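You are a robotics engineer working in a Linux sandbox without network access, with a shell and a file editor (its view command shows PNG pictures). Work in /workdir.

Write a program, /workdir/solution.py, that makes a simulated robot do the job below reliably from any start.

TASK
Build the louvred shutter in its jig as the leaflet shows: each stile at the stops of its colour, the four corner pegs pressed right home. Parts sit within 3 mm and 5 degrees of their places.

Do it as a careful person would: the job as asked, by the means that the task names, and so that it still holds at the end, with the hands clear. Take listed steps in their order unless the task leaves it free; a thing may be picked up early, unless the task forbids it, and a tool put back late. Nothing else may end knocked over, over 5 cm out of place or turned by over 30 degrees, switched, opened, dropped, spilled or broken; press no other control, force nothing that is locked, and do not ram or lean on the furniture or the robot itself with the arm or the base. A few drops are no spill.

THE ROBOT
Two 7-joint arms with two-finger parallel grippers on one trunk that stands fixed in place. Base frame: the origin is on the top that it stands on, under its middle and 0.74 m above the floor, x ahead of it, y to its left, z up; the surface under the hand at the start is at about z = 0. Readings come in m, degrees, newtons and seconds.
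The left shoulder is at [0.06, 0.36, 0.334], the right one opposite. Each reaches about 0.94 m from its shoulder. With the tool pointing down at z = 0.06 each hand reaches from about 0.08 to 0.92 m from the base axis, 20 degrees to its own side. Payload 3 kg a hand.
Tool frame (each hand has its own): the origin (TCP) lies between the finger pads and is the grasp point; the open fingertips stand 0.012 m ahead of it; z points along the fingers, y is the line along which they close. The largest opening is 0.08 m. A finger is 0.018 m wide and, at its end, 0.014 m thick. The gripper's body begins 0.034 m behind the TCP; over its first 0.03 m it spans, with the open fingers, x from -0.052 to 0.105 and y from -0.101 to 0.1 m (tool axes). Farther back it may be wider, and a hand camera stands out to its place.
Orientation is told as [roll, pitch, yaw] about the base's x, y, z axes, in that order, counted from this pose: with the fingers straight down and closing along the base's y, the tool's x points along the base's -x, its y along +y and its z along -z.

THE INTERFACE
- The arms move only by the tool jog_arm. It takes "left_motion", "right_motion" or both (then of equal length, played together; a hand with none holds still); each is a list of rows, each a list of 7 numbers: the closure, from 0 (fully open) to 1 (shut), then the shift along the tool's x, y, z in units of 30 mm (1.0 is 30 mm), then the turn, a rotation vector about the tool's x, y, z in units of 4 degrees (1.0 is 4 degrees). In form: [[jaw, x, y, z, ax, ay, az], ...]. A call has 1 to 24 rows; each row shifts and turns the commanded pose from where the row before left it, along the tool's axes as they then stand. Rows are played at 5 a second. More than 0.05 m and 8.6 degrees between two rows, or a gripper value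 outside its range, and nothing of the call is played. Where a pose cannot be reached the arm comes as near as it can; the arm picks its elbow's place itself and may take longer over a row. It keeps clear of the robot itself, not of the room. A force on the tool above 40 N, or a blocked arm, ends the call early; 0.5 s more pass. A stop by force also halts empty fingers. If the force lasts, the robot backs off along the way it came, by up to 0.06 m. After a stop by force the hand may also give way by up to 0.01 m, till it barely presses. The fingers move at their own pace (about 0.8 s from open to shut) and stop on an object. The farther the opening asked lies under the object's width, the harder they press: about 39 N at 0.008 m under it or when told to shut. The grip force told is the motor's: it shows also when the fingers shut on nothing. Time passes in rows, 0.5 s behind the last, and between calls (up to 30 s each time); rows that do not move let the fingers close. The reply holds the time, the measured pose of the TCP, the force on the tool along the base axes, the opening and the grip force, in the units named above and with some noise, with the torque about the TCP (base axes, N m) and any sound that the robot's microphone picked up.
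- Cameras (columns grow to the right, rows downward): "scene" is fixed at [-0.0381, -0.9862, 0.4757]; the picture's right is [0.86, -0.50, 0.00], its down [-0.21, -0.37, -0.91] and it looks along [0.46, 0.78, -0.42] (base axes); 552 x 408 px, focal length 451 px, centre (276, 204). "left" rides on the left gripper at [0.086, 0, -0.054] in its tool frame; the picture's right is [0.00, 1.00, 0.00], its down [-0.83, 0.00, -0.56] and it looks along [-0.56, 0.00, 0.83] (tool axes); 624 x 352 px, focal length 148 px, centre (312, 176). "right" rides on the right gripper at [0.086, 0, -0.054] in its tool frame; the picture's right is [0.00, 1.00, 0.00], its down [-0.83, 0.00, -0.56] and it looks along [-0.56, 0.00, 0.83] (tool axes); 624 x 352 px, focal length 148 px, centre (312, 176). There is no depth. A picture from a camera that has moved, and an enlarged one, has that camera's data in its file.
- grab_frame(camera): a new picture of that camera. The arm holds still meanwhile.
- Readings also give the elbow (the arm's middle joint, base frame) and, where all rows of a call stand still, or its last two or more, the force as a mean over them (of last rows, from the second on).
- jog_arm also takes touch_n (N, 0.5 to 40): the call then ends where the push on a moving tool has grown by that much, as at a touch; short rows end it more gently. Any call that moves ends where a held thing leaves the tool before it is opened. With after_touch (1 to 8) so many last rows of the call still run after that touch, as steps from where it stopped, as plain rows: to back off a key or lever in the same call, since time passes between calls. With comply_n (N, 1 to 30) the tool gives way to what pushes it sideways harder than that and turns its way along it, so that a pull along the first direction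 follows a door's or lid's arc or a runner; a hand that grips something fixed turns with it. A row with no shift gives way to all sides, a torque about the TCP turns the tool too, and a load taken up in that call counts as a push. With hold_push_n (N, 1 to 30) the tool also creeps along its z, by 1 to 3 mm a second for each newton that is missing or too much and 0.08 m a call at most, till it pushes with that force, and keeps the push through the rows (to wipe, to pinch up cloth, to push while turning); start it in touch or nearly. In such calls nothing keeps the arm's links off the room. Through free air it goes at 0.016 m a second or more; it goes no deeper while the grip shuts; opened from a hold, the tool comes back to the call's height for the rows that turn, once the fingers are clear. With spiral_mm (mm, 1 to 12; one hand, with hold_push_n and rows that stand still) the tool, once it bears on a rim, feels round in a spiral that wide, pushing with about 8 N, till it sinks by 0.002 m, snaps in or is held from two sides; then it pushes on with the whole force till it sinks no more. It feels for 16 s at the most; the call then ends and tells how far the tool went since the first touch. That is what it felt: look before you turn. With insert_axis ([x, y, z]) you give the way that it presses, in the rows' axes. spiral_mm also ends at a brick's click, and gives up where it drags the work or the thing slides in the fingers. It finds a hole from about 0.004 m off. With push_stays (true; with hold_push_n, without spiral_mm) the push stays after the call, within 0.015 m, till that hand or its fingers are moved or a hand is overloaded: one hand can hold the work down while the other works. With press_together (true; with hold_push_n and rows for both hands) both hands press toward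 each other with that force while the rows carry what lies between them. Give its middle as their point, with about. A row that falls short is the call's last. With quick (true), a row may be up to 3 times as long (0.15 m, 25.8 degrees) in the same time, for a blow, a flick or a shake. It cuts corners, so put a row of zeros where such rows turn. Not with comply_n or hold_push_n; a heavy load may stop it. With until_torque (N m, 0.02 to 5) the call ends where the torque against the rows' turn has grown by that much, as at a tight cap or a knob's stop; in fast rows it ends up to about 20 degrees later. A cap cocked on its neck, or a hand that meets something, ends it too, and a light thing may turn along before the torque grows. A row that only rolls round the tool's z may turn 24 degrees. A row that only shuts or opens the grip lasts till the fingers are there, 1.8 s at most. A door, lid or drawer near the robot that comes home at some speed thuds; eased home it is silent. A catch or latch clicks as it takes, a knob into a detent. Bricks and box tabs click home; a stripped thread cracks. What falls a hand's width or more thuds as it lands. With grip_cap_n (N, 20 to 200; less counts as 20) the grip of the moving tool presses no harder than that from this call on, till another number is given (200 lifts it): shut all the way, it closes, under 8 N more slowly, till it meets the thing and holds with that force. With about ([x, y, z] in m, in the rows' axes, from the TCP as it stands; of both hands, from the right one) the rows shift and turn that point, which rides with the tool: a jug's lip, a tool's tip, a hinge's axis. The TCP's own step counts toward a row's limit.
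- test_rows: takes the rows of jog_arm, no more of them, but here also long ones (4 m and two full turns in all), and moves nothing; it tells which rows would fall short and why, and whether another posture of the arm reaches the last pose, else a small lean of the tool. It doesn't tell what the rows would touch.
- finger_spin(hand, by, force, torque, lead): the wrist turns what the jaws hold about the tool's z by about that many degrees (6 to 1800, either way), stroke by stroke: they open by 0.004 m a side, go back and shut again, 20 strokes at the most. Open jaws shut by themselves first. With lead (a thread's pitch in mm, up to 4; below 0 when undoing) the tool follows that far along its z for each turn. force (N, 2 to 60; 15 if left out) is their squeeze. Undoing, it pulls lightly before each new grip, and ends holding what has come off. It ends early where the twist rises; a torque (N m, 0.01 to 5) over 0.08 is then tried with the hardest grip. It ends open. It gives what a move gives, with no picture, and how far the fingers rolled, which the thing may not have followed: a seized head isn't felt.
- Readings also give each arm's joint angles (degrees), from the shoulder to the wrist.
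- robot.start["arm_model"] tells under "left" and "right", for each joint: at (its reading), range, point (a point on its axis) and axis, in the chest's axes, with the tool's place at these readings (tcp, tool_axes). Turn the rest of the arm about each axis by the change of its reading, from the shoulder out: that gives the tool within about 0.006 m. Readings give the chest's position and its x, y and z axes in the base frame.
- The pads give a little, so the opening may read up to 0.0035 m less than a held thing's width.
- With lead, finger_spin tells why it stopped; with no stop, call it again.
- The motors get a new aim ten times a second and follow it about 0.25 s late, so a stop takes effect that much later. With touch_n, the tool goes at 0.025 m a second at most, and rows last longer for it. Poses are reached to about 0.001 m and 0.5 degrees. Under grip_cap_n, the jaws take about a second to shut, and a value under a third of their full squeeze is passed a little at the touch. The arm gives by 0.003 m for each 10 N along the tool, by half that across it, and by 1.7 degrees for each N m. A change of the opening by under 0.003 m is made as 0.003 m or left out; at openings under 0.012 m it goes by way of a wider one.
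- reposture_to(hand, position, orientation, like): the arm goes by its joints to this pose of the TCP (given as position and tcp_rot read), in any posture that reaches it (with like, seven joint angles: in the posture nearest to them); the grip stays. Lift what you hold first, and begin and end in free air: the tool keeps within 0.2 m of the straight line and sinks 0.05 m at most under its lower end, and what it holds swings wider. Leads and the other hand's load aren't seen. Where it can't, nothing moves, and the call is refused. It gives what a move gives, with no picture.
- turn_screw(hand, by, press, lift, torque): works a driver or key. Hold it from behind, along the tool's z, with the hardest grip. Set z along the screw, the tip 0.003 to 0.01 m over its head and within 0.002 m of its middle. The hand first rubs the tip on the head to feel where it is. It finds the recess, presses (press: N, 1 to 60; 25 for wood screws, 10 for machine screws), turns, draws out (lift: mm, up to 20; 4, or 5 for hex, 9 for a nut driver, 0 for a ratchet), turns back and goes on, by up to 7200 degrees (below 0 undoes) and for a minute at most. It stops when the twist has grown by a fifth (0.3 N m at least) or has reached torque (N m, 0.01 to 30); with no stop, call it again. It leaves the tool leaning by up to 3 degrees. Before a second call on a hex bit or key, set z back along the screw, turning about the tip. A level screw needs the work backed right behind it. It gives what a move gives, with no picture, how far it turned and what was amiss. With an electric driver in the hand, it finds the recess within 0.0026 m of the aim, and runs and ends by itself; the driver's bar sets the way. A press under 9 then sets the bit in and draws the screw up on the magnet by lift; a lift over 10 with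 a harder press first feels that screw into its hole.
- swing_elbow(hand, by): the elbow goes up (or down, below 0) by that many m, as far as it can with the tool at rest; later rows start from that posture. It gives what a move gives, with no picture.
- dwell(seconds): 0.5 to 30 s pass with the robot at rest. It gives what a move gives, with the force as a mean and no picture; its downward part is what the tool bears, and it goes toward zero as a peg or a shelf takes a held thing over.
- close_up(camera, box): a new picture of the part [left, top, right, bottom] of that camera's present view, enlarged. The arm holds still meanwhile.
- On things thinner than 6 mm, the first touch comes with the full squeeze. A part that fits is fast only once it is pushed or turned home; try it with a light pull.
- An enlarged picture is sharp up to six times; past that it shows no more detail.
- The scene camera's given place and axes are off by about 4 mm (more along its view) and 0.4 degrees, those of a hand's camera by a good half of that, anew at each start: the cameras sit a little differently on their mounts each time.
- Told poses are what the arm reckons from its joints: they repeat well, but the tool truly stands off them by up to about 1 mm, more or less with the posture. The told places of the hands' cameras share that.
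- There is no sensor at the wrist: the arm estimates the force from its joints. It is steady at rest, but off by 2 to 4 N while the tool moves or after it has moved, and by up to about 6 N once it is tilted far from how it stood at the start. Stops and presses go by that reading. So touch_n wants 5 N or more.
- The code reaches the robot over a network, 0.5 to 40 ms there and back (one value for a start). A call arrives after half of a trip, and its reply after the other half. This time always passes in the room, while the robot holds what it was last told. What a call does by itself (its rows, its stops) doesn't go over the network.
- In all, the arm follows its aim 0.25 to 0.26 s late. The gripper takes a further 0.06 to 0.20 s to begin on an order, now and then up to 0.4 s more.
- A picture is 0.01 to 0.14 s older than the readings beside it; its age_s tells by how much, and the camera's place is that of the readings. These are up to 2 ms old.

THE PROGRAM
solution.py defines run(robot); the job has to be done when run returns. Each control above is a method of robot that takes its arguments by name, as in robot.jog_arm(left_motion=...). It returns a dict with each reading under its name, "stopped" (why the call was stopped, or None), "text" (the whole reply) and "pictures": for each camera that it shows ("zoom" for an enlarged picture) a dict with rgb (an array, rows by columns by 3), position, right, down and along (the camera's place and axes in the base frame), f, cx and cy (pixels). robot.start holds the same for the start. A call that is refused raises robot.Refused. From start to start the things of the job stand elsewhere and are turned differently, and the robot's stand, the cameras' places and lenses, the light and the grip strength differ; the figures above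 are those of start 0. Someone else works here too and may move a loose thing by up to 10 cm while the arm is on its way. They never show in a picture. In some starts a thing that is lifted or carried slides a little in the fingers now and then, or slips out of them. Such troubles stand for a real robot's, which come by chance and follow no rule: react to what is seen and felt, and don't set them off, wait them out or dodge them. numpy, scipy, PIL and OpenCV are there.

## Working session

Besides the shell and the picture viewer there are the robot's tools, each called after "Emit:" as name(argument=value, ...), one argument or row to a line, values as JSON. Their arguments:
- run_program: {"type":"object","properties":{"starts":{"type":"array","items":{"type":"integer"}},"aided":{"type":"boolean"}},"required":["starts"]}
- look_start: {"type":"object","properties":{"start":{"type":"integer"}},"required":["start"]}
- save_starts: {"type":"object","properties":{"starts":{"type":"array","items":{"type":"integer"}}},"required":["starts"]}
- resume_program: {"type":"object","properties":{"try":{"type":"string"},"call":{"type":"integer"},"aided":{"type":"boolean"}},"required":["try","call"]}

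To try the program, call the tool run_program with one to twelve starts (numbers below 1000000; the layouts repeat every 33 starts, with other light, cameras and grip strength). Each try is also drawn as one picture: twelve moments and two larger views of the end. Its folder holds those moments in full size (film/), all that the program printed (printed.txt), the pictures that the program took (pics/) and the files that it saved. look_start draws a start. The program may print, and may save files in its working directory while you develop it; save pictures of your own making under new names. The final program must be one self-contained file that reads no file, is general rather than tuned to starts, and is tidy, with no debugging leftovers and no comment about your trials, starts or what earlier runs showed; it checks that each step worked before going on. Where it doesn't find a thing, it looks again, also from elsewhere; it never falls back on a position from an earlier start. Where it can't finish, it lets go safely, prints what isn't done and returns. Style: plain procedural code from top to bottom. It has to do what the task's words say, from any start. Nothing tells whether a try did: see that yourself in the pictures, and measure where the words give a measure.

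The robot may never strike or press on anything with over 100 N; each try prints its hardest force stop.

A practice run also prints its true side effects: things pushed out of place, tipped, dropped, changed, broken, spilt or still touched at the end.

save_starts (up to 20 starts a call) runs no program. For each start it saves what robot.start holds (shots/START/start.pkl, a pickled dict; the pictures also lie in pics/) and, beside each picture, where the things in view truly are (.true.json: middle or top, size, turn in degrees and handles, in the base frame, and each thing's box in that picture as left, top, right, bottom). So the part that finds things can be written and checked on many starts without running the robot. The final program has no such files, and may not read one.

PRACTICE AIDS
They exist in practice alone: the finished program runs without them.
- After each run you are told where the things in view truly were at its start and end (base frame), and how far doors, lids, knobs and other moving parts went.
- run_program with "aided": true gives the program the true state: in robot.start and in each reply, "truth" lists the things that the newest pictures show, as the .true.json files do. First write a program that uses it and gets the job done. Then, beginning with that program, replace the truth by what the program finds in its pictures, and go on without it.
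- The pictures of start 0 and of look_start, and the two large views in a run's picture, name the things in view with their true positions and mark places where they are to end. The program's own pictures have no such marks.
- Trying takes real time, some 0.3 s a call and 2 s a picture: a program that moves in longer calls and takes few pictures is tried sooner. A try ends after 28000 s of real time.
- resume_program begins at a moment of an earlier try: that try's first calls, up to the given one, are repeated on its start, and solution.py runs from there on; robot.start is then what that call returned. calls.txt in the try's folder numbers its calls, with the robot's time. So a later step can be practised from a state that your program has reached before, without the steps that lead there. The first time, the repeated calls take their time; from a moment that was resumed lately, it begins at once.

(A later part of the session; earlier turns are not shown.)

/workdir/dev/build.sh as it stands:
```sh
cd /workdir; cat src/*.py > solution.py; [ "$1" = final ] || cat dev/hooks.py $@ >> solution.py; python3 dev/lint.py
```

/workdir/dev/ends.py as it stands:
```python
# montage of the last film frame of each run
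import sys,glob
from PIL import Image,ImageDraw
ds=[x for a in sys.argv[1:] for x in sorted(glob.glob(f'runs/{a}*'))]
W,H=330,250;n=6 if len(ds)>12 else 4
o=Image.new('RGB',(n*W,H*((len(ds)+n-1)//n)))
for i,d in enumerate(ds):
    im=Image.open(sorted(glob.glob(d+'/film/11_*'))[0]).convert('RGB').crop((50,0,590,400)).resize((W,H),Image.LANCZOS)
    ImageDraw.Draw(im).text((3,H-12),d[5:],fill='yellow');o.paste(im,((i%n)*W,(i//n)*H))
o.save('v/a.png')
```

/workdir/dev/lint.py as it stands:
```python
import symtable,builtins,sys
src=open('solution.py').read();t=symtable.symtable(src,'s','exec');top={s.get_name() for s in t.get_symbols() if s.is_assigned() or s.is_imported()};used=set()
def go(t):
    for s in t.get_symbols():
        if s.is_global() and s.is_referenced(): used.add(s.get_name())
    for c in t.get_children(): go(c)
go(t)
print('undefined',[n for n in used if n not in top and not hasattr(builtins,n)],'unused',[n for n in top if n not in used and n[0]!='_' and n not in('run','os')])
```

```bash
cd /workdir && sh dev/build.sh final && wc -l solution.py && md5sum solution.py && grep -n "open(\|pickle\|truth\|imwrite\|TIGHT\|DBG\|debug" solution.py; grep -n "print(" solution.py; head -40 solution.py
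```

```text
undefined [] unused []
1754 solution.py
b20241f20bdf48b83acc502353e357fc  solution.py
1750:        print(f"Not done: {trouble}. Still to go in:", ", ".join(kind for kind, _ in SEATS[done:]))
1752:        print("The shutter is built.")
"""Build the louvred shutter in its jig: two stiles, two rails, seven slats, two cover strips and four pegs.

The hands' cameras find the jig and the parts by colour and measure them by fitting models of their edges.
Each part is picked up, measured in the fingers, fed in by feel and then checked in its seat.
A part that has been moved or has slipped out is looked for and fetched anew, from hand to hand if it lies on its side.

Poses are 4 x 4 matrices; lengths are in m, angles in degrees and forces in N.
"""
import contextlib
import itertools

import cv2
import numpy as np
from scipy import ndimage
from scipy.spatial.transform import Rotation

# The robot
SIDE = {"left": 1, "right": -1}
OTHER = {"left": "right", "right": "left"}
DOWN = np.diag([-1.0, 1.0, -1.0, 1.0])              # the tool's axes when it points straight down
WIDE = 0.08                                         # the largest opening
FELL_SHORT = "the arm fell short"
EDGE_STEP, EDGE_NOISE = 5.0, 1.5                    # the faintest edge in grey levels; its scatter in pixels

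# The bench and the kit
BENCH_DEPTH = 0.77
PLATE, STOPS, HOLDERS = 0.012, 0.059, 0.025         # heights of the jig's floor, its stops and the parts' holders
GROOVE_SLANT, GROOVE_LENGTH = 35.0, 0.0328
GROOVE_MOUTHS = 0.0041 + 0.032 * np.arange(-3, 4)   # along a stile
UPRIGHT = np.eye(4)

# Feeding parts in
SLAT_TILT = 21.0                                    # the most that the hand can lean between the rails
DIP_TILT, INSET, PLAY = 3.0, 0.0025, 0.0005         # a stile or rail dips in this far from its stop, and ends this near

# How far (x, y, z, roll, pitch, yaw) a thing that stands on the bench may be from where its colour shows it
ON_TOP = (0.02, 0.02, 0.001, 0.1, 0.1, 5)

# Places (hand, x, y) from which the whole bench can be looked over
STATIONS = [("left", 0.32, 0.4), ("left", 0.46, 0.42), ("right", 0.3, -0.38), ("right", 0.55, -0.38),
```

Emit:
run_program(
  starts=[138,139,140,141,142,143,144,145,146,147,148,149],
)

```text
start 138: the program ran to its end; ended at 988 s after 595 calls; force stops 1, the hardest at 46 N; side effects: none; picture: runs/051_start138/film.png
truly, at the start (base frame, m): front shutter stile middle [0.438, 0.335, 0.018], turned -3.0 degrees; cover strip middle [0.49, 0.434, 0.005], turned 3.0 degrees; shutter rail middle [0.524, -0.453, 0.023], turned -11.0 degrees; back shutter stile middle [0.331, 0.253, 0.018], turned 4.0 degrees; cover strip middle [0.241, 0.545, 0.005], turned 170.0 degrees; shutter rail middle [0.532, -0.241, 0.023], turned -107.0 degrees; louvre slat middle [0.29, -0.213, 0.023], turned -90.0 degrees; louvre slat middle [0.29, -0.247, 0.023], turned -90.0 degrees; louvre slat middle [0.29, -0.281, 0.023], turned -90.0 degrees; louvre slat middle [0.29, -0.315, 0.023], turned -90.0 degrees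; louvre slat middle [0.29, -0.349, 0.023], turned -90.0 degrees; louvre slat middle [0.29, -0.383, 0.023], turned -90.0 degrees; louvre slat middle [0.29, -0.417, 0.023], turned -90.0 degrees; corner peg middle [0.267, -0.485, 0.034], turned -90.0 degrees; corner peg middle [0.309, -0.485, 0.034], turned -90.0 degrees; corner peg middle [0.351, -0.485, 0.034], turned -90.0 degrees
truly, at the end (base frame, m): front shutter stile middle [0.238, 0.03, 0.03], turned -90.0 degrees; cover strip middle [0.432, 0.03, 0.052], turned -90.0 degrees; shutter rail middle [0.335, -0.12, 0.035], turned -90.0 degrees; back shutter stile middle [0.432, 0.03, 0.03], turned -90.0 degrees; cover strip middle [0.238, 0.03, 0.052], turned 90.0 degrees; shutter rail middle [0.335, 0.18, 0.035], turned 90.0 degrees; louvre slat middle [0.335, 0.132, 0.032], turned -90.0 degrees; louvre slat middle [0.335, 0.1, 0.032], turned -90.0 degrees; louvre slat middle [0.334, 0.068, 0.032], turned -90.0 degrees; louvre slat middle [0.335, 0.036, 0.032], turned -90.0 degrees; louvre slat middle [0.335, 0.004, 0.032], turned -90.0 degrees; louvre slat middle [0.336, -0.028, 0.032], turned -90.0 degrees; louvre slat middle [0.335, -0.06, 0.032], turned -90.0 degrees; corner peg middle [0.238, -0.119, 0.045], turned 0.0 degrees; corner peg middle [0.432, 0.18, 0.045], turned -2.0 degrees; corner peg middle [0.433, -0.12, 0.045], turned -30.0 degrees
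The shutter is built.

start 139: the program ran to its end; ended at 1029 s after 635 calls; force stops 1, the hardest at 40 N; side effects: none; picture: runs/051_start139/film.png
truly, at the start (base frame, m): front shutter stile middle [0.437, 0.349, 0.018], turned 0.0 degrees; cover strip middle [0.351, 0.412, 0.005], turned 0.0 degrees; shutter rail middle [0.454, -0.34, 0.023], turned 3.0 degrees; back shutter stile middle [0.334, 0.264, 0.018], turned 2.0 degrees; cover strip middle [0.284, 0.5, 0.005], turned 1.0 degrees; shutter rail middle [0.595, -0.334, 0.023], turned -29.0 degrees; louvre slat middle [0.29, -0.213, 0.023], turned -90.0 degrees; louvre slat middle [0.29, -0.247, 0.023], turned -90.0 degrees; louvre slat middle [0.29, -0.281, 0.023], turned -90.0 degrees; louvre slat middle [0.29, -0.315, 0.023], turned -90.0 degrees; louvre slat middle [0.29, -0.349, 0.023], turned -90.0 degrees; louvre slat middle [0.29, -0.383, 0.023], turned -90.0 degrees; louvre slat middle [0.29, -0.417, 0.023], turned -90.0 degrees; corner peg middle [0.267, -0.485, 0.034], turned -90.0 degrees; corner peg middle [0.309, -0.485, 0.034], turned -90.0 degrees; corner peg middle [0.351, -0.485, 0.034], turned -90.0 degrees
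truly, at the end (base frame, m): front shutter stile middle [0.238, 0.03, 0.03], turned -90.0 degrees; cover strip middle [0.432, 0.03, 0.052], turned -90.0 degrees; shutter rail middle [0.335, 0.18, 0.035], turned 90.0 degrees; back shutter stile middle [0.432, 0.03, 0.03], turned -90.0 degrees; cover strip middle [0.239, 0.03, 0.052], turned -90.0 degrees; shutter rail middle [0.335, -0.12, 0.035], turned -90.0 degrees; louvre slat middle [0.335, 0.132, 0.032], turned -90.0 degrees; louvre slat middle [0.334, 0.1, 0.032], turned -90.0 degrees; louvre slat middle [0.335, 0.068, 0.032], turned -90.0 degrees; louvre slat middle [0.336, 0.036, 0.032], turned -90.0 degrees; louvre slat middle [0.336, 0.004, 0.032], turned -90.0 degrees; louvre slat middle [0.335, -0.028, 0.032], turned -90.0 degrees; louvre slat middle [0.335, -0.06, 0.032], turned -90.0 degrees; corner peg middle [0.239, -0.12, 0.045], turned 1.0 degrees; corner peg middle [0.433, 0.18, 0.045], turned 0.0 degrees; corner peg middle [0.432, -0.119, 0.045], turned -32.0 degrees
The shutter is built.

start 140: the program ran to its end; ended at 1432 s after 801 calls; force stops 1, the hardest at 40 N; side effects: lv peg3 on the floor; picture: runs/051_start140/film.png
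truly, at the start (base frame, m): front shutter stile middle [0.316, 0.348, 0.018], turned -1.0 degrees; cover strip middle [0.415, 0.411, 0.005], turned 0.0 degrees; shutter rail middle [0.453, -0.309, 0.023], turned -5.0 degrees; back shutter stile middle [0.324, 0.259, 0.018], turned 4.0 degrees; cover strip middle [0.387, 0.495, 0.005], turned 172.0 degrees; shutter rail middle [0.569, -0.295, 0.023], turned -157.0 degrees; louvre slat middle [0.29, -0.213, 0.023], turned -90.0 degrees; louvre slat middle [0.29, -0.247, 0.023], turned -90.0 degrees; louvre slat middle [0.29, -0.281, 0.023], turned -90.0 degrees; louvre slat middle [0.29, -0.315, 0.023], turned -90.0 degrees; louvre slat middle [0.29, -0.349, 0.023], turned -90.0 degrees; louvre slat middle [0.29, -0.383, 0.023], turned -90.0 degrees; louvre slat middle [0.29, -0.417, 0.023], turned -90.0 degrees; corner peg middle [0.267, -0.485, 0.034], turned -90.0 degrees; corner peg middle [0.309, -0.485, 0.034], turned -90.0 degrees; corner peg middle [0.351, -0.485, 0.034], turned -90.0 degrees
truly, at the end (base frame, m): front shutter stile middle [0.238, 0.03, 0.03], turned -90.0 degrees; cover strip middle [0.432, 0.031, 0.052], turned -90.0 degrees; shutter rail middle [0.335, 0.18, 0.035], turned 90.0 degrees; back shutter stile middle [0.432, 0.03, 0.03], turned -90.0 degrees; cover strip middle [0.238, 0.03, 0.052], turned 90.0 degrees; shutter rail middle [0.335, -0.12, 0.035], turned 90.0 degrees; louvre slat middle [0.335, 0.132, 0.032], turned -90.0 degrees; louvre slat middle [0.334, 0.1, 0.032], turned -90.0 degrees; louvre slat middle [0.334, 0.068, 0.032], turned -90.0 degrees; louvre slat middle [0.335, 0.036, 0.032], turned -90.0 degrees; louvre slat middle [0.335, 0.004, 0.032], turned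 -90.0 degrees; louvre slat middle [0.335, -0.028, 0.032], turned -90.0 degrees; louvre slat middle [0.336, -0.06, 0.032], turned -90.0 degrees; corner peg middle [0.433, -0.119, 0.045], turned -30.0 degrees; corner peg middle [0.238, 0.18, 0.045], turned -1.0 degrees; corner peg middle [0.433, 0.18, 0.045], turned 0.0 degrees
Not done: a peg couldn't be brought into its seat. Still to go in: peg

start 141: the program ran to its end; ended at 1002 s after 600 calls; force stops 1, the hardest at 46 N; side effects: none; picture: runs/051_start141/film.png
truly, at the start (base frame, m): front shutter stile middle [0.395, 0.354, 0.018], turned -2.0 degrees; cover strip middle [0.37, 0.415, 0.005], turned 0.0 degrees; shutter rail middle [0.42, -0.301, 0.023], turned -4.0 degrees; back shutter stile middle [0.332, 0.275, 0.018], turned -4.0 degrees; cover strip middle [0.346, 0.508, 0.005], turned 9.0 degrees; shutter rail middle [0.612, -0.286, 0.023], turned -24.0 degrees; louvre slat middle [0.29, -0.213, 0.023], turned -90.0 degrees; louvre slat middle [0.29, -0.247, 0.023], turned -90.0 degrees; louvre slat middle [0.29, -0.281, 0.023], turned -90.0 degrees; louvre slat middle [0.29, -0.315, 0.023], turned -90.0 degrees; louvre slat middle [0.29, -0.349, 0.023], turned -90.0 degrees; louvre slat middle [0.29, -0.383, 0.023], turned -90.0 degrees; louvre slat middle [0.29, -0.417, 0.023], turned -90.0 degrees; corner peg middle [0.267, -0.485, 0.034], turned -90.0 degrees; corner peg middle [0.309, -0.485, 0.034], turned -90.0 degrees; corner peg middle [0.351, -0.485, 0.034], turned -90.0 degrees
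truly, at the end (base frame, m): front shutter stile middle [0.238, 0.03, 0.03], turned -90.0 degrees; cover strip middle [0.432, 0.03, 0.052], turned -90.0 degrees; shutter rail middle [0.335, 0.18, 0.035], turned 90.0 degrees; back shutter stile middle [0.432, 0.03, 0.03], turned -90.0 degrees; cover strip middle [0.238, 0.03, 0.052], turned -90.0 degrees; shutter rail middle [0.335, -0.12, 0.035], turned -90.0 degrees; louvre slat middle [0.334, 0.132, 0.032], turned -90.0 degrees; louvre slat middle [0.335, 0.1, 0.032], turned -90.0 degrees; louvre slat middle [0.336, 0.068, 0.032], turned -90.0 degrees; louvre slat middle [0.335, 0.036, 0.032], turned -90.0 degrees; louvre slat middle [0.335, 0.004, 0.032], turned -90.0 degrees; louvre slat middle [0.335, -0.028, 0.032], turned -90.0 degrees; louvre slat middle [0.335, -0.06, 0.032], turned -90.0 degrees; corner peg middle [0.238, -0.12, 0.045], turned 0.0 degrees; corner peg middle [0.432, 0.18, 0.045], turned -1.0 degrees; corner peg middle [0.433, -0.119, 0.045], turned -30.0 degrees
The shutter is built.

start 142: the program ran to its end; ended at 1037 s after 627 calls; force stops 0; side effects: none; picture: runs/051_start142/film.png
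truly, at the start (base frame, m): front shutter stile middle [0.342, 0.354, 0.018], turned 1.0 degrees; cover strip middle [0.397, 0.413, 0.005], turned -1.0 degrees; shutter rail middle [0.487, -0.282, 0.023], turned 0.0 degrees; back shutter stile middle [0.47, 0.279, 0.018], turned 0.0 degrees; cover strip middle [0.278, 0.511, 0.005], turned 13.0 degrees; shutter rail middle [0.391, -0.581, 0.023], turned 105.0 degrees; louvre slat middle [0.29, -0.213, 0.023], turned -90.0 degrees; louvre slat middle [0.29, -0.247, 0.023], turned -90.0 degrees; louvre slat middle [0.29, -0.281, 0.023], turned -90.0 degrees; louvre slat middle [0.29, -0.315, 0.023], turned -90.0 degrees; louvre slat middle [0.29, -0.349, 0.023], turned -90.0 degrees; louvre slat middle [0.29, -0.383, 0.023], turned -90.0 degrees; louvre slat middle [0.29, -0.417, 0.023], turned -90.0 degrees; corner peg middle [0.267, -0.485, 0.034], turned -90.0 degrees; corner peg middle [0.309, -0.485, 0.034], turned -90.0 degrees; corner peg middle [0.351, -0.485, 0.034], turned -90.0 degrees
truly, at the end (base frame, m): front shutter stile middle [0.238, 0.03, 0.03], turned -90.0 degrees; cover strip middle [0.432, 0.03, 0.052], turned -90.0 degrees; shutter rail middle [0.335, 0.18, 0.035], turned 90.0 degrees; back shutter stile middle [0.432, 0.03, 0.03], turned -90.0 degrees; cover strip middle [0.239, 0.03, 0.052], turned -90.0 degrees; shutter rail middle [0.335, -0.12, 0.035], turned 90.0 degrees; louvre slat middle [0.335, 0.132, 0.032], turned -90.0 degrees; louvre slat middle [0.335, 0.1, 0.032], turned -90.0 degrees; louvre slat middle [0.336, 0.068, 0.032], turned -90.0 degrees; louvre slat middle [0.335, 0.036, 0.032], turned -90.0 degrees; louvre slat middle [0.335, 0.004, 0.032], turned -90.0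 degrees; louvre slat middle [0.336, -0.028, 0.032], turned -90.0 degrees; louvre slat middle [0.335, -0.06, 0.032], turned -90.0 degrees; corner peg middle [0.239, -0.119, 0.045], turned 0.0 degrees; corner peg middle [0.432, 0.18, 0.045], turned 0.0 degrees; corner peg middle [0.432, -0.12, 0.044], turned -30.0 degrees
The shutter is built.

start 143: the program ran to its end; ended at 1142 s after 639 calls; force stops 1, the hardest at 44 N; side effects: none; picture: runs/051_start143/film.png
truly, at the start (base frame, m): front shutter stile middle [0.363, 0.376, 0.018], turned 0.0 degrees; cover strip middle [0.483, 0.436, 0.005], turned -2.0 degrees; shutter rail middle [0.435, -0.33, 0.023], turned 1.0 degrees; back shutter stile middle [0.402, 0.291, 0.018], turned 9.0 degrees; cover strip middle [0.402, 0.577, 0.005], turned 173.0 degrees; shutter rail middle [0.6, -0.309, 0.023], turned -68.0 degrees; louvre slat middle [0.29, -0.213, 0.023], turned -90.0 degrees; louvre slat middle [0.29, -0.247, 0.023], turned -90.0 degrees; louvre slat middle [0.29, -0.281, 0.023], turned -90.0 degrees; louvre slat middle [0.29, -0.315, 0.023], turned -90.0 degrees; louvre slat middle [0.29, -0.349, 0.023], turned -90.0 degrees; louvre slat middle [0.29, -0.383, 0.023], turned -90.0 degrees; louvre slat middle [0.29, -0.417, 0.023], turned -90.0 degrees; corner peg middle [0.267, -0.485, 0.034], turned -90.0 degrees; corner peg middle [0.309, -0.485, 0.034], turned -90.0 degrees; corner peg middle [0.351, -0.485, 0.034], turned -90.0 degrees
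truly, at the end (base frame, m): front shutter stile middle [0.238, 0.03, 0.03], turned -90.0 degrees; cover strip middle [0.432, 0.03, 0.052], turned -90.0 degrees; shutter rail middle [0.335, 0.18, 0.035], turned 90.0 degrees; back shutter stile middle [0.432, 0.03, 0.03], turned -90.0 degrees; cover strip middle [0.238, 0.03, 0.052], turned 90.0 degrees; shutter rail middle [0.335, -0.119, 0.035], turned -90.0 degrees; louvre slat middle [0.335, 0.132, 0.032], turned -90.0 degrees; louvre slat middle [0.335, 0.1, 0.032], turned -90.0 degrees; louvre slat middle [0.335, 0.068, 0.032], turned -90.0 degrees; louvre slat middle [0.336, 0.036, 0.032], turned -90.0 degrees; louvre slat middle [0.335, 0.004, 0.032], turned -90.0 degrees; louvre slat middle [0.336, -0.028, 0.032], turned -90.0 degrees; louvre slat middle [0.336, -0.06, 0.032], turned 90.0 degrees; corner peg middle [0.238, -0.12, 0.045], turned 0.0 degrees; corner peg middle [0.432, 0.18, 0.045], turned -2.0 degrees; corner peg middle [0.433, -0.12, 0.045], turned -29.0 degrees
The shutter is built.

start 144: the program ran to its end; ended at 1227 s after 720 calls; force stops 1, the hardest at 42 N; side effects: none; picture: runs/051_start144/film.png
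truly, at the start (base frame, m): front shutter stile middle [0.385, 0.347, 0.018], turned -3.0 degrees; cover strip middle [0.37, 0.415, 0.005], turned 0.0 degrees; shutter rail middle [0.459, -0.325, 0.023], turned -1.0 degrees; back shutter stile middle [0.357, 0.276, 0.018], turned 3.0 degrees; cover strip middle [0.321, 0.497, 0.005], turned 2.0 degrees; shutter rail middle [0.575, -0.291, 0.023], turned -27.0 degrees; louvre slat middle [0.29, -0.213, 0.023], turned -90.0 degrees; louvre slat middle [0.29, -0.247, 0.023], turned -90.0 degrees; louvre slat middle [0.29, -0.281, 0.023], turned -90.0 degrees; louvre slat middle [0.29, -0.315, 0.023], turned -90.0 degrees; louvre slat middle [0.29, -0.349, 0.023], turned -90.0 degrees; louvre slat middle [0.29, -0.383, 0.023], turned -90.0 degrees; louvre slat middle [0.29, -0.417, 0.023], turned -90.0 degrees; corner peg middle [0.267, -0.485, 0.034], turned -90.0 degrees; corner peg middle [0.309, -0.485, 0.034], turned -90.0 degrees; corner peg middle [0.351, -0.485, 0.034], turned -90.0 degrees
truly, at the end (base frame, m): front shutter stile middle [0.238, 0.03, 0.03], turned -90.0 degrees; cover strip middle [0.432, 0.03, 0.052], turned -90.0 degrees; shutter rail middle [0.335, 0.18, 0.035], turned 90.0 degrees; back shutter stile middle [0.432, 0.03, 0.03], turned -90.0 degrees; cover strip middle [0.239, 0.03, 0.052], turned -90.0 degrees; shutter rail middle [0.335, -0.12, 0.035], turned -90.0 degrees; louvre slat middle [0.334, 0.132, 0.032], turned -90.0 degrees; louvre slat middle [0.336, 0.1, 0.032], turned -90.0 degrees; louvre slat middle [0.335, 0.068, 0.032], turned -90.0 degrees; louvre slat middle [0.335, 0.036, 0.032], turned -90.0 degrees; louvre slat middle [0.336, 0.004, 0.032], turned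 -90.0 degrees; louvre slat middle [0.335, -0.028, 0.032], turned -90.0 degrees; louvre slat middle [0.336, -0.06, 0.032], turned -90.0 degrees; corner peg middle [0.238, -0.12, 0.045], turned 0.0 degrees; corner peg middle [0.238, 0.18, 0.045], turned -121.0 degrees; corner peg middle [0.432, 0.18, 0.045], turned -2.0 degrees
The shutter is built.

start 145: the program ran to its end; ended at 1003 s after 599 calls; force stops 0; side effects: none; picture: runs/051_start145/film.png
truly, at the start (base frame, m): front shutter stile middle [0.334, 0.337, 0.018], turned 0.0 degrees; cover strip middle [0.403, 0.455, 0.005], turned -2.0 degrees; shutter rail middle [0.518, -0.219, 0.023], turned 76.0 degrees; back shutter stile middle [0.303, 0.249, 0.018], turned 4.0 degrees; cover strip middle [0.413, 0.547, 0.005], turned -11.0 degrees; shutter rail middle [0.533, -0.464, 0.023], turned -157.0 degrees; louvre slat middle [0.29, -0.213, 0.023], turned -90.0 degrees; louvre slat middle [0.29, -0.247, 0.023], turned -90.0 degrees; louvre slat middle [0.29, -0.281, 0.023], turned -90.0 degrees; louvre slat middle [0.29, -0.315, 0.023], turned -90.0 degrees; louvre slat middle [0.29, -0.349, 0.023], turned -90.0 degrees; louvre slat middle [0.29, -0.383, 0.023], turned -90.0 degrees; louvre slat middle [0.29, -0.417, 0.023], turned -90.0 degrees; corner peg middle [0.267, -0.485, 0.034], turned -90.0 degrees; corner peg middle [0.309, -0.485, 0.034], turned -90.0 degrees; corner peg middle [0.351, -0.485, 0.034], turned -90.0 degrees
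truly, at the end (base frame, m): front shutter stile middle [0.238, 0.03, 0.03], turned -90.0 degrees; cover strip middle [0.432, 0.03, 0.052], turned -90.0 degrees; shutter rail middle [0.335, 0.18, 0.035], turned -90.0 degrees; back shutter stile middle [0.432, 0.03, 0.03], turned -90.0 degrees; cover strip middle [0.238, 0.03, 0.052], turned -90.0 degrees; shutter rail middle [0.335, -0.12, 0.035], turned -90.0 degrees; louvre slat middle [0.335, 0.132, 0.032], turned -90.0 degrees; louvre slat middle [0.335, 0.1, 0.032], turned -90.0 degrees; louvre slat middle [0.335, 0.068, 0.032], turned -90.0 degrees; louvre slat middle [0.335, 0.036, 0.032], turned -90.0 degrees; louvre slat middle [0.335, 0.004, 0.032], turned -90.0 degrees; louvre slat middle [0.336, -0.028, 0.032], turned -90.0 degrees; louvre slat middle [0.335, -0.06, 0.032], turned -90.0 degrees; corner peg middle [0.238, -0.119, 0.045], turned 0.0 degrees; corner peg middle [0.432, -0.12, 0.045], turned -40.0 degrees
The shutter is built.

start 146: the program ran to its end; ended at 1261 s after 786 calls; force stops 1, the hardest at 51 N; side effects: none; picture: runs/051_start146/film.png
truly, at the start (base frame, m): front shutter stile middle [0.37, 0.345, 0.018], turned -175.0 degrees; cover strip middle [0.331, 0.421, 0.005], turned -2.0 degrees; shutter rail middle [0.436, -0.339, 0.023], turned -4.0 degrees; back shutter stile middle [0.33, 0.259, 0.018], turned 6.0 degrees; cover strip middle [0.325, 0.499, 0.005], turned -180.0 degrees; shutter rail middle [0.551, -0.337, 0.023], turned -20.0 degrees; louvre slat middle [0.29, -0.213, 0.023], turned -90.0 degrees; louvre slat middle [0.29, -0.247, 0.023], turned -90.0 degrees; louvre slat middle [0.29, -0.281, 0.023], turned -90.0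 degrees; louvre slat middle [0.29, -0.315, 0.023], turned -90.0 degrees; louvre slat middle [0.29, -0.349, 0.023], turned -90.0 degrees; louvre slat middle [0.29, -0.383, 0.023], turned -90.0 degrees; louvre slat middle [0.29, -0.417, 0.023], turned -90.0 degrees; corner peg middle [0.309, -0.485, 0.034], turned -90.0 degrees; corner peg middle [0.351, -0.485, 0.034], turned -90.0 degrees; corner peg middle [0.393, -0.485, 0.034], turned -90.0 degrees
truly, at the end (base frame, m): front shutter stile middle [0.238, 0.03, 0.03], turned -90.0 degrees; cover strip middle [0.432, 0.03, 0.052], turned -90.0 degrees; shutter rail middle [0.335, 0.18, 0.035], turned 90.0 degrees; back shutter stile middle [0.432, 0.03, 0.03], turned -90.0 degrees; cover strip middle [0.238, 0.03, 0.052], turned 90.0 degrees; shutter rail middle [0.335, -0.12, 0.035], turned -90.0 degrees; louvre slat middle [0.334, 0.132, 0.032], turned -90.0 degrees; louvre slat middle [0.336, 0.1, 0.032], turned -90.0 degrees; louvre slat middle [0.335, 0.068, 0.032], turned -90.0 degrees; louvre slat middle [0.335, 0.036, 0.032], turned -90.0 degrees; louvre slat middle [0.335, 0.004, 0.032], turned -90.0 degrees; louvre slat middle [0.335, -0.028, 0.032], turned -90.0 degrees; louvre slat middle [0.335, -0.06, 0.032], turned -90.0 degrees; corner peg middle [0.238, -0.12, 0.045], turned 0.0 degrees; corner peg middle [0.433, 0.18, 0.045], turned 0.0 degrees; corner peg middle [0.433, -0.119, 0.045], turned -30.0 degrees
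The shutter is built.

start 147: the program ran to its end; ended at 1083 s after 657 calls; force stops 0; side effects: none; picture: runs/051_start147/film.png
truly, at the start (base frame, m): front shutter stile middle [0.405, 0.34, 0.018], turned 1.0 degrees; cover strip middle [0.384, 0.43, 0.005], turned -1.0 degrees; shutter rail middle [0.424, -0.328, 0.023], turned -4.0 degrees; back shutter stile middle [0.37, 0.258, 0.018], turned 2.0 degrees; cover strip middle [0.417, 0.553, 0.005], turned -18.0 degrees; shutter rail middle [0.505, -0.202, 0.023], turned -173.0 degrees; louvre slat middle [0.29, -0.213, 0.023], turned -90.0 degrees; louvre slat middle [0.29, -0.247, 0.023], turned -90.0 degrees; louvre slat middle [0.29, -0.281, 0.023], turned -90.0 degrees; louvre slat middle [0.29, -0.315, 0.023], turned -90.0 degrees; louvre slat middle [0.29, -0.349, 0.023], turned -90.0 degrees; louvre slat middle [0.29, -0.383, 0.023], turned -90.0 degrees; louvre slat middle [0.29, -0.417, 0.023], turned -90.0 degrees; corner peg middle [0.309, -0.485, 0.034], turned -90.0 degrees; corner peg middle [0.351, -0.485, 0.034], turned -90.0 degrees; corner peg middle [0.393, -0.485, 0.034], turned -90.0 degrees
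truly, at the end (base frame, m): front shutter stile middle [0.238, 0.03, 0.03], turned -90.0 degrees; cover strip middle [0.432, 0.03, 0.052], turned -90.0 degrees; shutter rail middle [0.335, -0.12, 0.035], turned -90.0 degrees; back shutter stile middle [0.432, 0.03, 0.03], turned -90.0 degrees; cover strip middle [0.238, 0.03, 0.052], turned -90.0 degrees; shutter rail middle [0.335, 0.18, 0.035], turned -90.0 degrees; louvre slat middle [0.335, 0.131, 0.032], turned -90.0 degrees; louvre slat middle [0.335, 0.099, 0.032], turned -90.0 degrees; louvre slat middle [0.336, 0.067, 0.032], turned -90.0 degrees; louvre slat middle [0.334, 0.035, 0.032], turned -90.0 degrees; louvre slat middle [0.335, 0.003, 0.032], turned -90.0 degrees; louvre slat middle [0.335, -0.029, 0.032], turned -90.0 degrees; louvre slat middle [0.335, -0.061, 0.032], turned -90.0 degrees; corner peg middle [0.238, -0.12, 0.045], turned -1.0 degrees; corner peg middle [0.432, 0.18, 0.045], turned 1.0 degrees; corner peg middle [0.432, -0.12, 0.045], turned -32.0 degrees
The shutter is built.

start 148: the program ran to its end; ended at 1013 s after 609 calls; force stops 0; side effects: none; picture: runs/051_start148/film.png
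truly, at the start (base frame, m): front shutter stile middle [0.37, 0.338, 0.018], turned -1.0 degrees; cover strip middle [0.336, 0.412, 0.005], turned -4.0 degrees; shutter rail middle [0.497, -0.073, 0.023], turned 2.0 degrees; back shutter stile middle [0.343, 0.275, 0.018], turned 2.0 degrees; cover strip middle [0.395, 0.528, 0.005], turned 167.0 degrees; shutter rail middle [0.503, -0.325, 0.023], turned -14.0 degrees; louvre slat middle [0.29, -0.213, 0.023], turned -90.0 degrees; louvre slat middle [0.29, -0.247, 0.023], turned -90.0 degrees; louvre slat middle [0.29, -0.281, 0.023], turned -90.0 degrees; louvre slat middle [0.29, -0.315, 0.023], turned -90.0 degrees; louvre slat middle [0.29, -0.349, 0.023], turned -90.0 degrees; louvre slat middle [0.29, -0.383, 0.023], turned -90.0 degrees; louvre slat middle [0.29, -0.417, 0.023], turned -90.0 degrees; corner peg middle [0.267, -0.485, 0.034], turned -90.0 degrees; corner peg middle [0.309, -0.485, 0.034], turned -90.0 degrees; corner peg middle [0.351, -0.485, 0.034], turned -90.0 degrees
truly, at the end (base frame, m): front shutter stile middle [0.238, 0.03, 0.03], turned -90.0 degrees; cover strip middle [0.432, 0.03, 0.052], turned -90.0 degrees; shutter rail middle [0.335, 0.18, 0.035], turned 90.0 degrees; back shutter stile middle [0.432, 0.03, 0.03], turned -90.0 degrees; cover strip middle [0.238, 0.03, 0.052], turned 90.0 degrees; shutter rail middle [0.335, -0.12, 0.035], turned -90.0 degrees; louvre slat middle [0.335, 0.132, 0.032], turned -90.0 degrees; louvre slat middle [0.336, 0.1, 0.032], turned -90.0 degrees; louvre slat middle [0.335, 0.068, 0.032], turned -90.0 degrees; louvre slat middle [0.336, 0.036, 0.032], turned -90.0 degrees; louvre slat middle [0.336, 0.004, 0.032], turned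 -90.0 degrees; louvre slat middle [0.334, -0.028, 0.032], turned -90.0 degrees; louvre slat middle [0.335, -0.06, 0.032], turned -90.0 degrees; corner peg middle [0.239, -0.12, 0.045], turned 1.0 degrees; corner peg middle [0.432, 0.18, 0.045], turned 0.0 degrees; corner peg middle [0.432, -0.12, 0.045], turned -30.0 degrees
The shutter is built.

start 149: the program ran to its end; ended at 1059 s after 650 calls; force stops 1, the hardest at 48 N; side effects: none; picture: runs/051_start149/film.png
truly, at the start (base frame, m): front shutter stile middle [0.349, 0.361, 0.018], turned -179.0 degrees; cover strip middle [0.315, 0.435, 0.005], turned 1.0 degrees; shutter rail middle [0.424, -0.287, 0.023], turned -3.0 degrees; back shutter stile middle [0.37, 0.268, 0.018], turned 1.0 degrees; cover strip middle [0.465, 0.574, 0.005], turned -19.0 degrees; shutter rail middle [0.617, -0.308, 0.023], turned 105.0 degrees; louvre slat middle [0.29, -0.213, 0.023], turned -90.0 degrees; louvre slat middle [0.29, -0.247, 0.023], turned -90.0 degrees; louvre slat middle [0.29, -0.281, 0.023], turned -90.0 degrees; louvre slat middle [0.29, -0.315, 0.023], turned -90.0 degrees; louvre slat middle [0.29, -0.349, 0.023], turned -90.0 degrees; louvre slat middle [0.29, -0.383, 0.023], turned -90.0 degrees; louvre slat middle [0.29, -0.417, 0.023], turned -90.0 degrees; corner peg middle [0.309, -0.485, 0.034], turned -90.0 degrees; corner peg middle [0.351, -0.485, 0.034], turned -90.0 degrees; shutter leaflet middle [0.598, -0.008, 0.133], turned -95.0 degrees
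truly, at the end (base frame, m): front shutter stile middle [0.238, 0.03, 0.03], turned -90.0 degrees; cover strip middle [0.432, 0.03, 0.052], turned -90.0 degrees; shutter rail middle [0.335, 0.18, 0.035], turned 90.0 degrees; back shutter stile middle [0.432, 0.03, 0.03], turned -90.0 degrees; cover strip middle [0.239, 0.03, 0.052], turned -90.0 degrees; shutter rail middle [0.335, -0.12, 0.035], turned 90.0 degrees; louvre slat middle [0.335, 0.132, 0.032], turned -90.0 degrees; louvre slat middle [0.336, 0.1, 0.032], turned -90.0 degrees; louvre slat middle [0.336, 0.068, 0.032], turned -90.0 degrees; louvre slat middle [0.335, 0.036, 0.032], turned -90.0 degrees; louvre slat middle [0.335, 0.004, 0.032], turned -90.0 degrees; louvre slat middle [0.335, -0.028, 0.032], turned -90.0 degrees; louvre slat middle [0.336, -0.06, 0.032], turned -90.0 degrees; corner peg middle [0.239, -0.12, 0.045], turned 1.0 degrees; corner peg middle [0.432, 0.181, 0.045], turned -1.0 degrees; corner peg middle [0.432, -0.12, 0.045], turned -33.0 degrees
The shutter is built.
```

```bash
cd /workdir && python3 dev/ends.py 051; ls runs/051_start140; ls runs/051_start140/pics | grep png | tail -60 | tr '\n' ' '; echo; sed -n 1,3p runs/051_start140/calls.txt | cut -c1-300; grep -n -i "thud\|left the\|leaves\|slip" runs/051_start140/calls.txt | cut -c1-300
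```

```text
calls.txt
film
film.png
pics
printed.txt
solution.py
688_zoom.png 691_zoom.png 694_zoom.png 697_zoom.png 700_zoom.png 709_zoom.png 731_zoom.png 733_zoom.png 736_zoom.png 738_zoom.png 740_zoom.png 743_zoom.png 746_zoom.png 748_zoom.png 751_zoom.png 753_zoom.png 756_zoom.png 759_zoom.png 763_zoom.png 765_zoom.png 767_zoom.png 769_zoom.png 771_zoom.png 773_zoom.png 776_zoom.png 778_zoom.png 780_zoom.png 783_zoom.png 785_zoom.png 787_zoom.png 792_zoom.png 794_zoom.png 796_zoom.png 798_zoom.png 800_zoom.png 802_zoom.png 806_zoom.png 808_zoom.png 810_zoom.png 815_zoom.png 817_zoom.png 819_zoom.png 821_zoom.png 823_zoom.png 825_zoom.png 829_zoom.png 831_zoom.png 833_zoom.png 836_zoom.png 838_zoom.png 840_zoom.png 842_zoom.png 844_zoom.png 846_zoom.png 849_zoom.png 851_zoom.png 853_zoom.png 856_zoom.png 858_zoom.png 862_zoom.png 
1 0.0 s grab_frame
2 0.1 s grab_frame
3 1.2 s jog_arm
```

View /workdir/v/a.png

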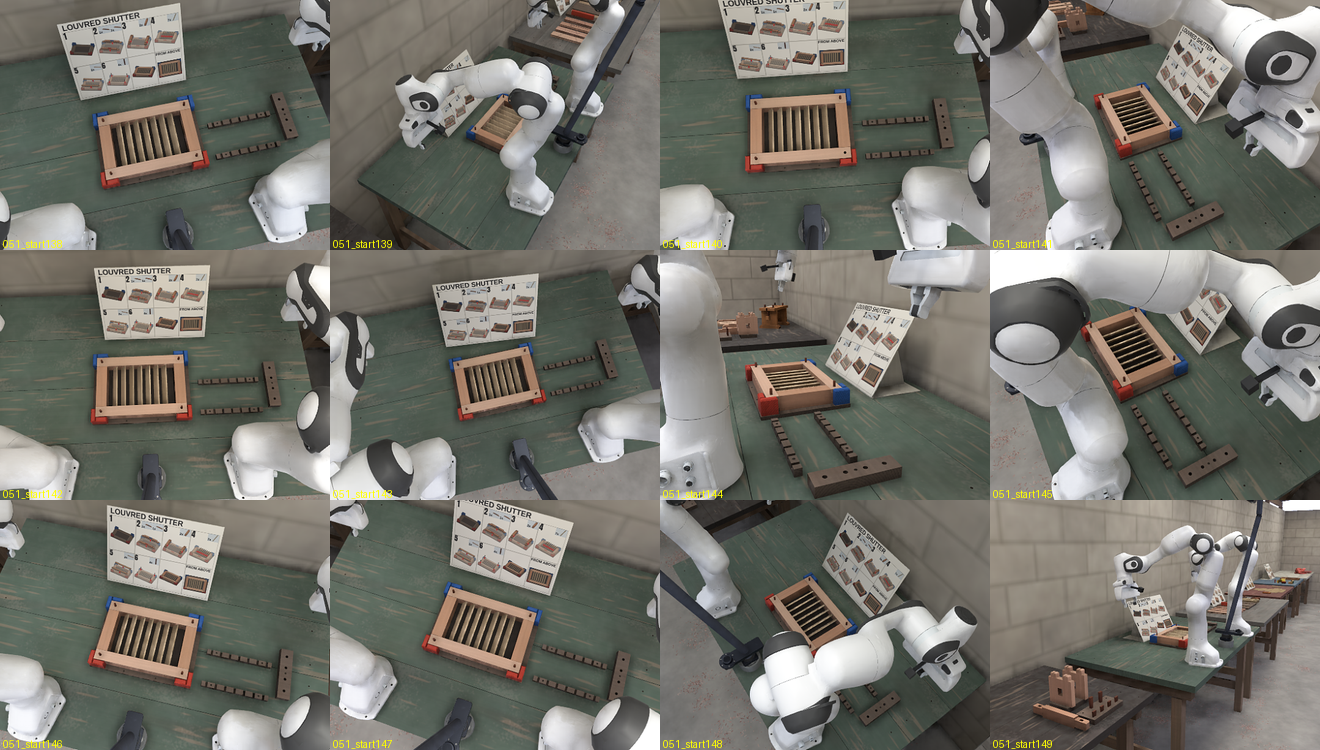

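View /workdir/runs/051_start140/film.png

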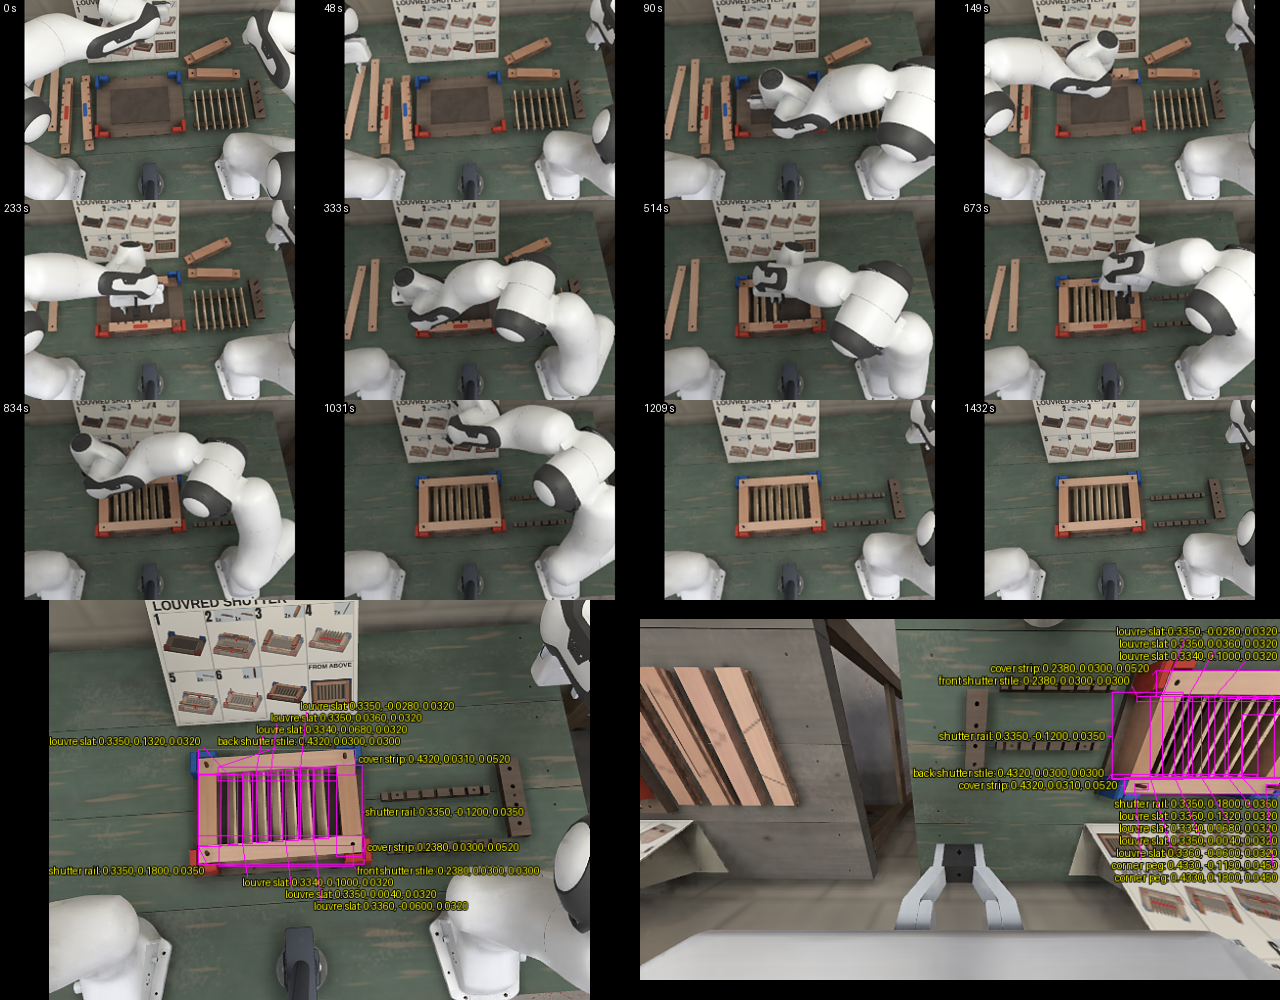

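```bash
cd /workdir && cp solution.py final_051.py.bak && sh dev/build.sh && wc -l solution.py
```

```text
undefined [] unused []
1836 solution.py
```

Emit:
run_program(
  starts=[140],
)

```text
start 140: the program ran to its end; ended at 1780 s after 916 calls; force stops 0; side effects: none; picture: runs/052_start140/film.png
truly, at the start (base frame, m): front shutter stile middle [0.316, 0.348, 0.018], turned -1.0 degrees; cover strip middle [0.415, 0.411, 0.005], turned 0.0 degrees; shutter rail middle [0.453, -0.309, 0.023], turned -5.0 degrees; back shutter stile middle [0.324, 0.259, 0.018], turned 4.0 degrees; cover strip middle [0.387, 0.495, 0.005], turned 172.0 degrees; shutter rail middle [0.569, -0.295, 0.023], turned -157.0 degrees; louvre slat middle [0.29, -0.213, 0.023], turned -90.0 degrees; louvre slat middle [0.29, -0.247, 0.023], turned -90.0 degrees; louvre slat middle [0.29, -0.281, 0.023], turned -90.0 degrees; louvre slat middle [0.29, -0.315, 0.023], turned -90.0 degrees; louvre slat middle [0.29, -0.349, 0.023], turned -90.0 degrees; louvre slat middle [0.29, -0.383, 0.023], turned -90.0 degrees; louvre slat middle [0.29, -0.417, 0.023], turned -90.0 degrees; corner peg middle [0.267, -0.485, 0.034], turned -90.0 degrees; corner peg middle [0.309, -0.485, 0.034], turned -90.0 degrees; corner peg middle [0.351, -0.485, 0.034], turned -90.0 degrees
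truly, at the end (base frame, m): front shutter stile middle [0.238, 0.03, 0.03], turned -90.0 degrees; cover strip middle [0.432, 0.03, 0.052], turned -90.0 degrees; shutter rail middle [0.335, 0.18, 0.035], turned 90.0 degrees; back shutter stile middle [0.432, 0.03, 0.03], turned -90.0 degrees; cover strip middle [0.238, 0.03, 0.052], turned 90.0 degrees; shutter rail middle [0.335, -0.12, 0.035], turned 90.0 degrees; louvre slat middle [0.335, 0.132, 0.032], turned -90.0 degrees; louvre slat middle [0.335, 0.1, 0.032], turned -90.0 degrees; louvre slat middle [0.334, 0.068, 0.032], turned -90.0 degrees; louvre slat middle [0.335, 0.036, 0.032], turned -90.0 degrees; louvre slat middle [0.335, 0.004, 0.032], turned -90.0 degrees; louvre slat middle [0.335, -0.028, 0.032], turned -90.0 degrees; louvre slat middle [0.335, -0.06, 0.032], turned -90.0 degrees; corner peg middle [0.432, 0.18, 0.045], turned 17.0 degrees; corner peg middle [0.432, -0.12, 0.044], turned 140.0 degrees; corner peg middle [0.238, -0.119, 0.045], turned -170.0 degrees
The shutter is built.
```

```bash
cd /workdir && python3 dev/sum2.py 052 | cut -c1-400; awk '{print $1,$2,$4}' runs/051_start140/calls.txt | sed -n '500,700p' | awk '{printf "%s:%d:%s ", $1,$2,substr($3,1,1)}'
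```

```text
== runs/052_start140
  [11]@419 p c@440 c@446 OK
  [12]@457 DROP@467 pickX@467 f93(388 495 -0 -1 0 171|0.79) f94(388 496 0 -0 0 171|0.92) p c@502 OK
  [13]@513 p DROP@528 placeX@528 f99(512 211 5 -163 -89 -59|0.79) f100(557 170 4 -106 -89 63|0.71) choose_gripX@545 p DROP@556 placeX@556 f102(528 -131 3 170 -89 98|0.98) f103(527 -131 4 130 -90 138|0.93) choose_gripX@571 choose_gripX@571 p DROP@582 placeX@582 f105(482 124 5 111 -90 134|0.91) f106(481 125 4 -54 -90 -62|0.90) choose_gripX@599 choose_gripX@599 choose_gripX@599 p OK
  [14]@633 choose_gripX@633 choose_gripX@633 choose_gripX@633 f110(554 113 4 -50 -90 139|0.87) f111(554 52 5 -121 -90 31|0.60) choose_gripX@659 choose_gripX@659 choose_gripX@659 f112(554 112 3 -13 -86 104|0.74) f113(556 51 5 -70 -90 -20|0.50) choose_gripX@681 choose_gripX@681 choose_gripX@681 c@700 f114(482 451 4 -96 -89 -174|0.77) f115(481 450 4 90 -89 -1|0.86) choose_gripX@715 choose_gripX@715 p
  [15]@759 choose_gripX@759 choose_gripX@759 f121(482 390 4 -101 -90 11|0.85) f122(482 390 4 88 -89 -177|0.84) choose_gripX@793 p TF@816:the arm fell short  TF@816:the arm fell short  p OK
  [16]@840 choose_gripX@840 f134(508 420 4 -90 -90 89|0.94) f135(508 420 4 -99 -89 99|0.95) p p OK
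500:824:j 501:829:j 502:834:j 503:834:c 504:835:j 505:837:j 506:838:j 507:839:j 508:840:j 509:844:j 510:846:j 511:848:j 512:850:j 513:852:j 514:853:j 515:857:j 516:858:j 517:859:j 518:861:j 519:862:j 520:863:j 521:865:j 522:866:j 523:869:j 524:874:j 525:876:j 526:876:c 527:878:j 528:879:j 529:880:j 530:882:j 531:884:j 532:887:j 533:892:j 534:897:j 535:897:c 536:899:j 537:900:j 538:901:j 539:902:j 540:904:j 541:908:j 542:909:j 543:911:j 544:913:j 545:915:j 546:916:j 547:919:j 548:921:j 549:922:j 550:923:j 551:925:j 552:926:j 553:927:j 554:929:j 555:931:j 556:937:j 557:938:j 558:938:c 559:940:j 560:941:j 561:944:j 562:945:j 563:948:j 564:950:j 565:952:j 566:954:j 567:958:j 568:958:c 569:962:j 570:962:c 571:966:j 572:966:c 573:972:j 574:974:j 575:974:c 576:979:j 577:979:c 578:982:j 579:982:c 580:990:j 581:990:c 582:993:j 583:994:j 584:995:j 585:996:j 586:1000:j 587:1002:j 588:1005:j 589:1007:j 590:1008:j 591:1011:j 592:1016:j 593:1016:c 594:1020:j 595:1020:c 596:1023:j 597:1023:c 598:1031:j 599:1032:j 600:1032:c 601:1036:j 602:1036:c 603:1040:j 604:1040:c 605:1045:j 606:1045:c 607:1047:j 608:1047:c 609:1052:j 610:1054:j 611:1054:c 612:1056:j 613:1056:c 614:1058:j 615:1060:j 616:1060:c 617:1062:j 618:1062:c 619:1065:j 620:1065:c 621:1069:j 622:1071:j 623:1071:c 624:1073:j 625:1075:j 626:1075:c 627:1078:j 628:1078:c 629:1080:j 630:1082:j 631:1082:c 632:1085:j 633:1085:c 634:1088:j 635:1091:j 636:1091:c 637:1094:j 638:1098:j 639:1098:c 640:1102:j 641:1105:j 642:1105:c 643:1107:j 644:1108:j 645:1109:j 646:1112:j 647:1113:j 648:1116:j 649:1121:j 650:1122:j 651:1122:c 652:1124:j 653:1125:j 654:1126:j 655:1127:j 656:1128:j 657:1132:j 658:1134:j 659:1137:j 660:1139:j 661:1141:j 662:1142:j 663:1145:j 664:1147:j 665:1148:j 666:1149:j 667:1151:j 668:1152:j 669:1154:j 670:1158:j 671:1160:j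 672:1160:c 673:1162:j 674:1162:c 675:1164:j 676:1167:j 677:1167:c 678:1169:j 679:1169:c 680:1172:j 681:1172:c 682:1176:j 683:1178:j 684:1178:c 685:1180:j 686:1182:j 687:1182:c 688:1184:j 689:1184:c 690:1186:j 691:1189:j 692:1189:c 693:1192:j 694:1192:c 695:1195:j 696:1198:j 697:1198:c 698:1200:j 699:1205:j 700:1205:c 
```

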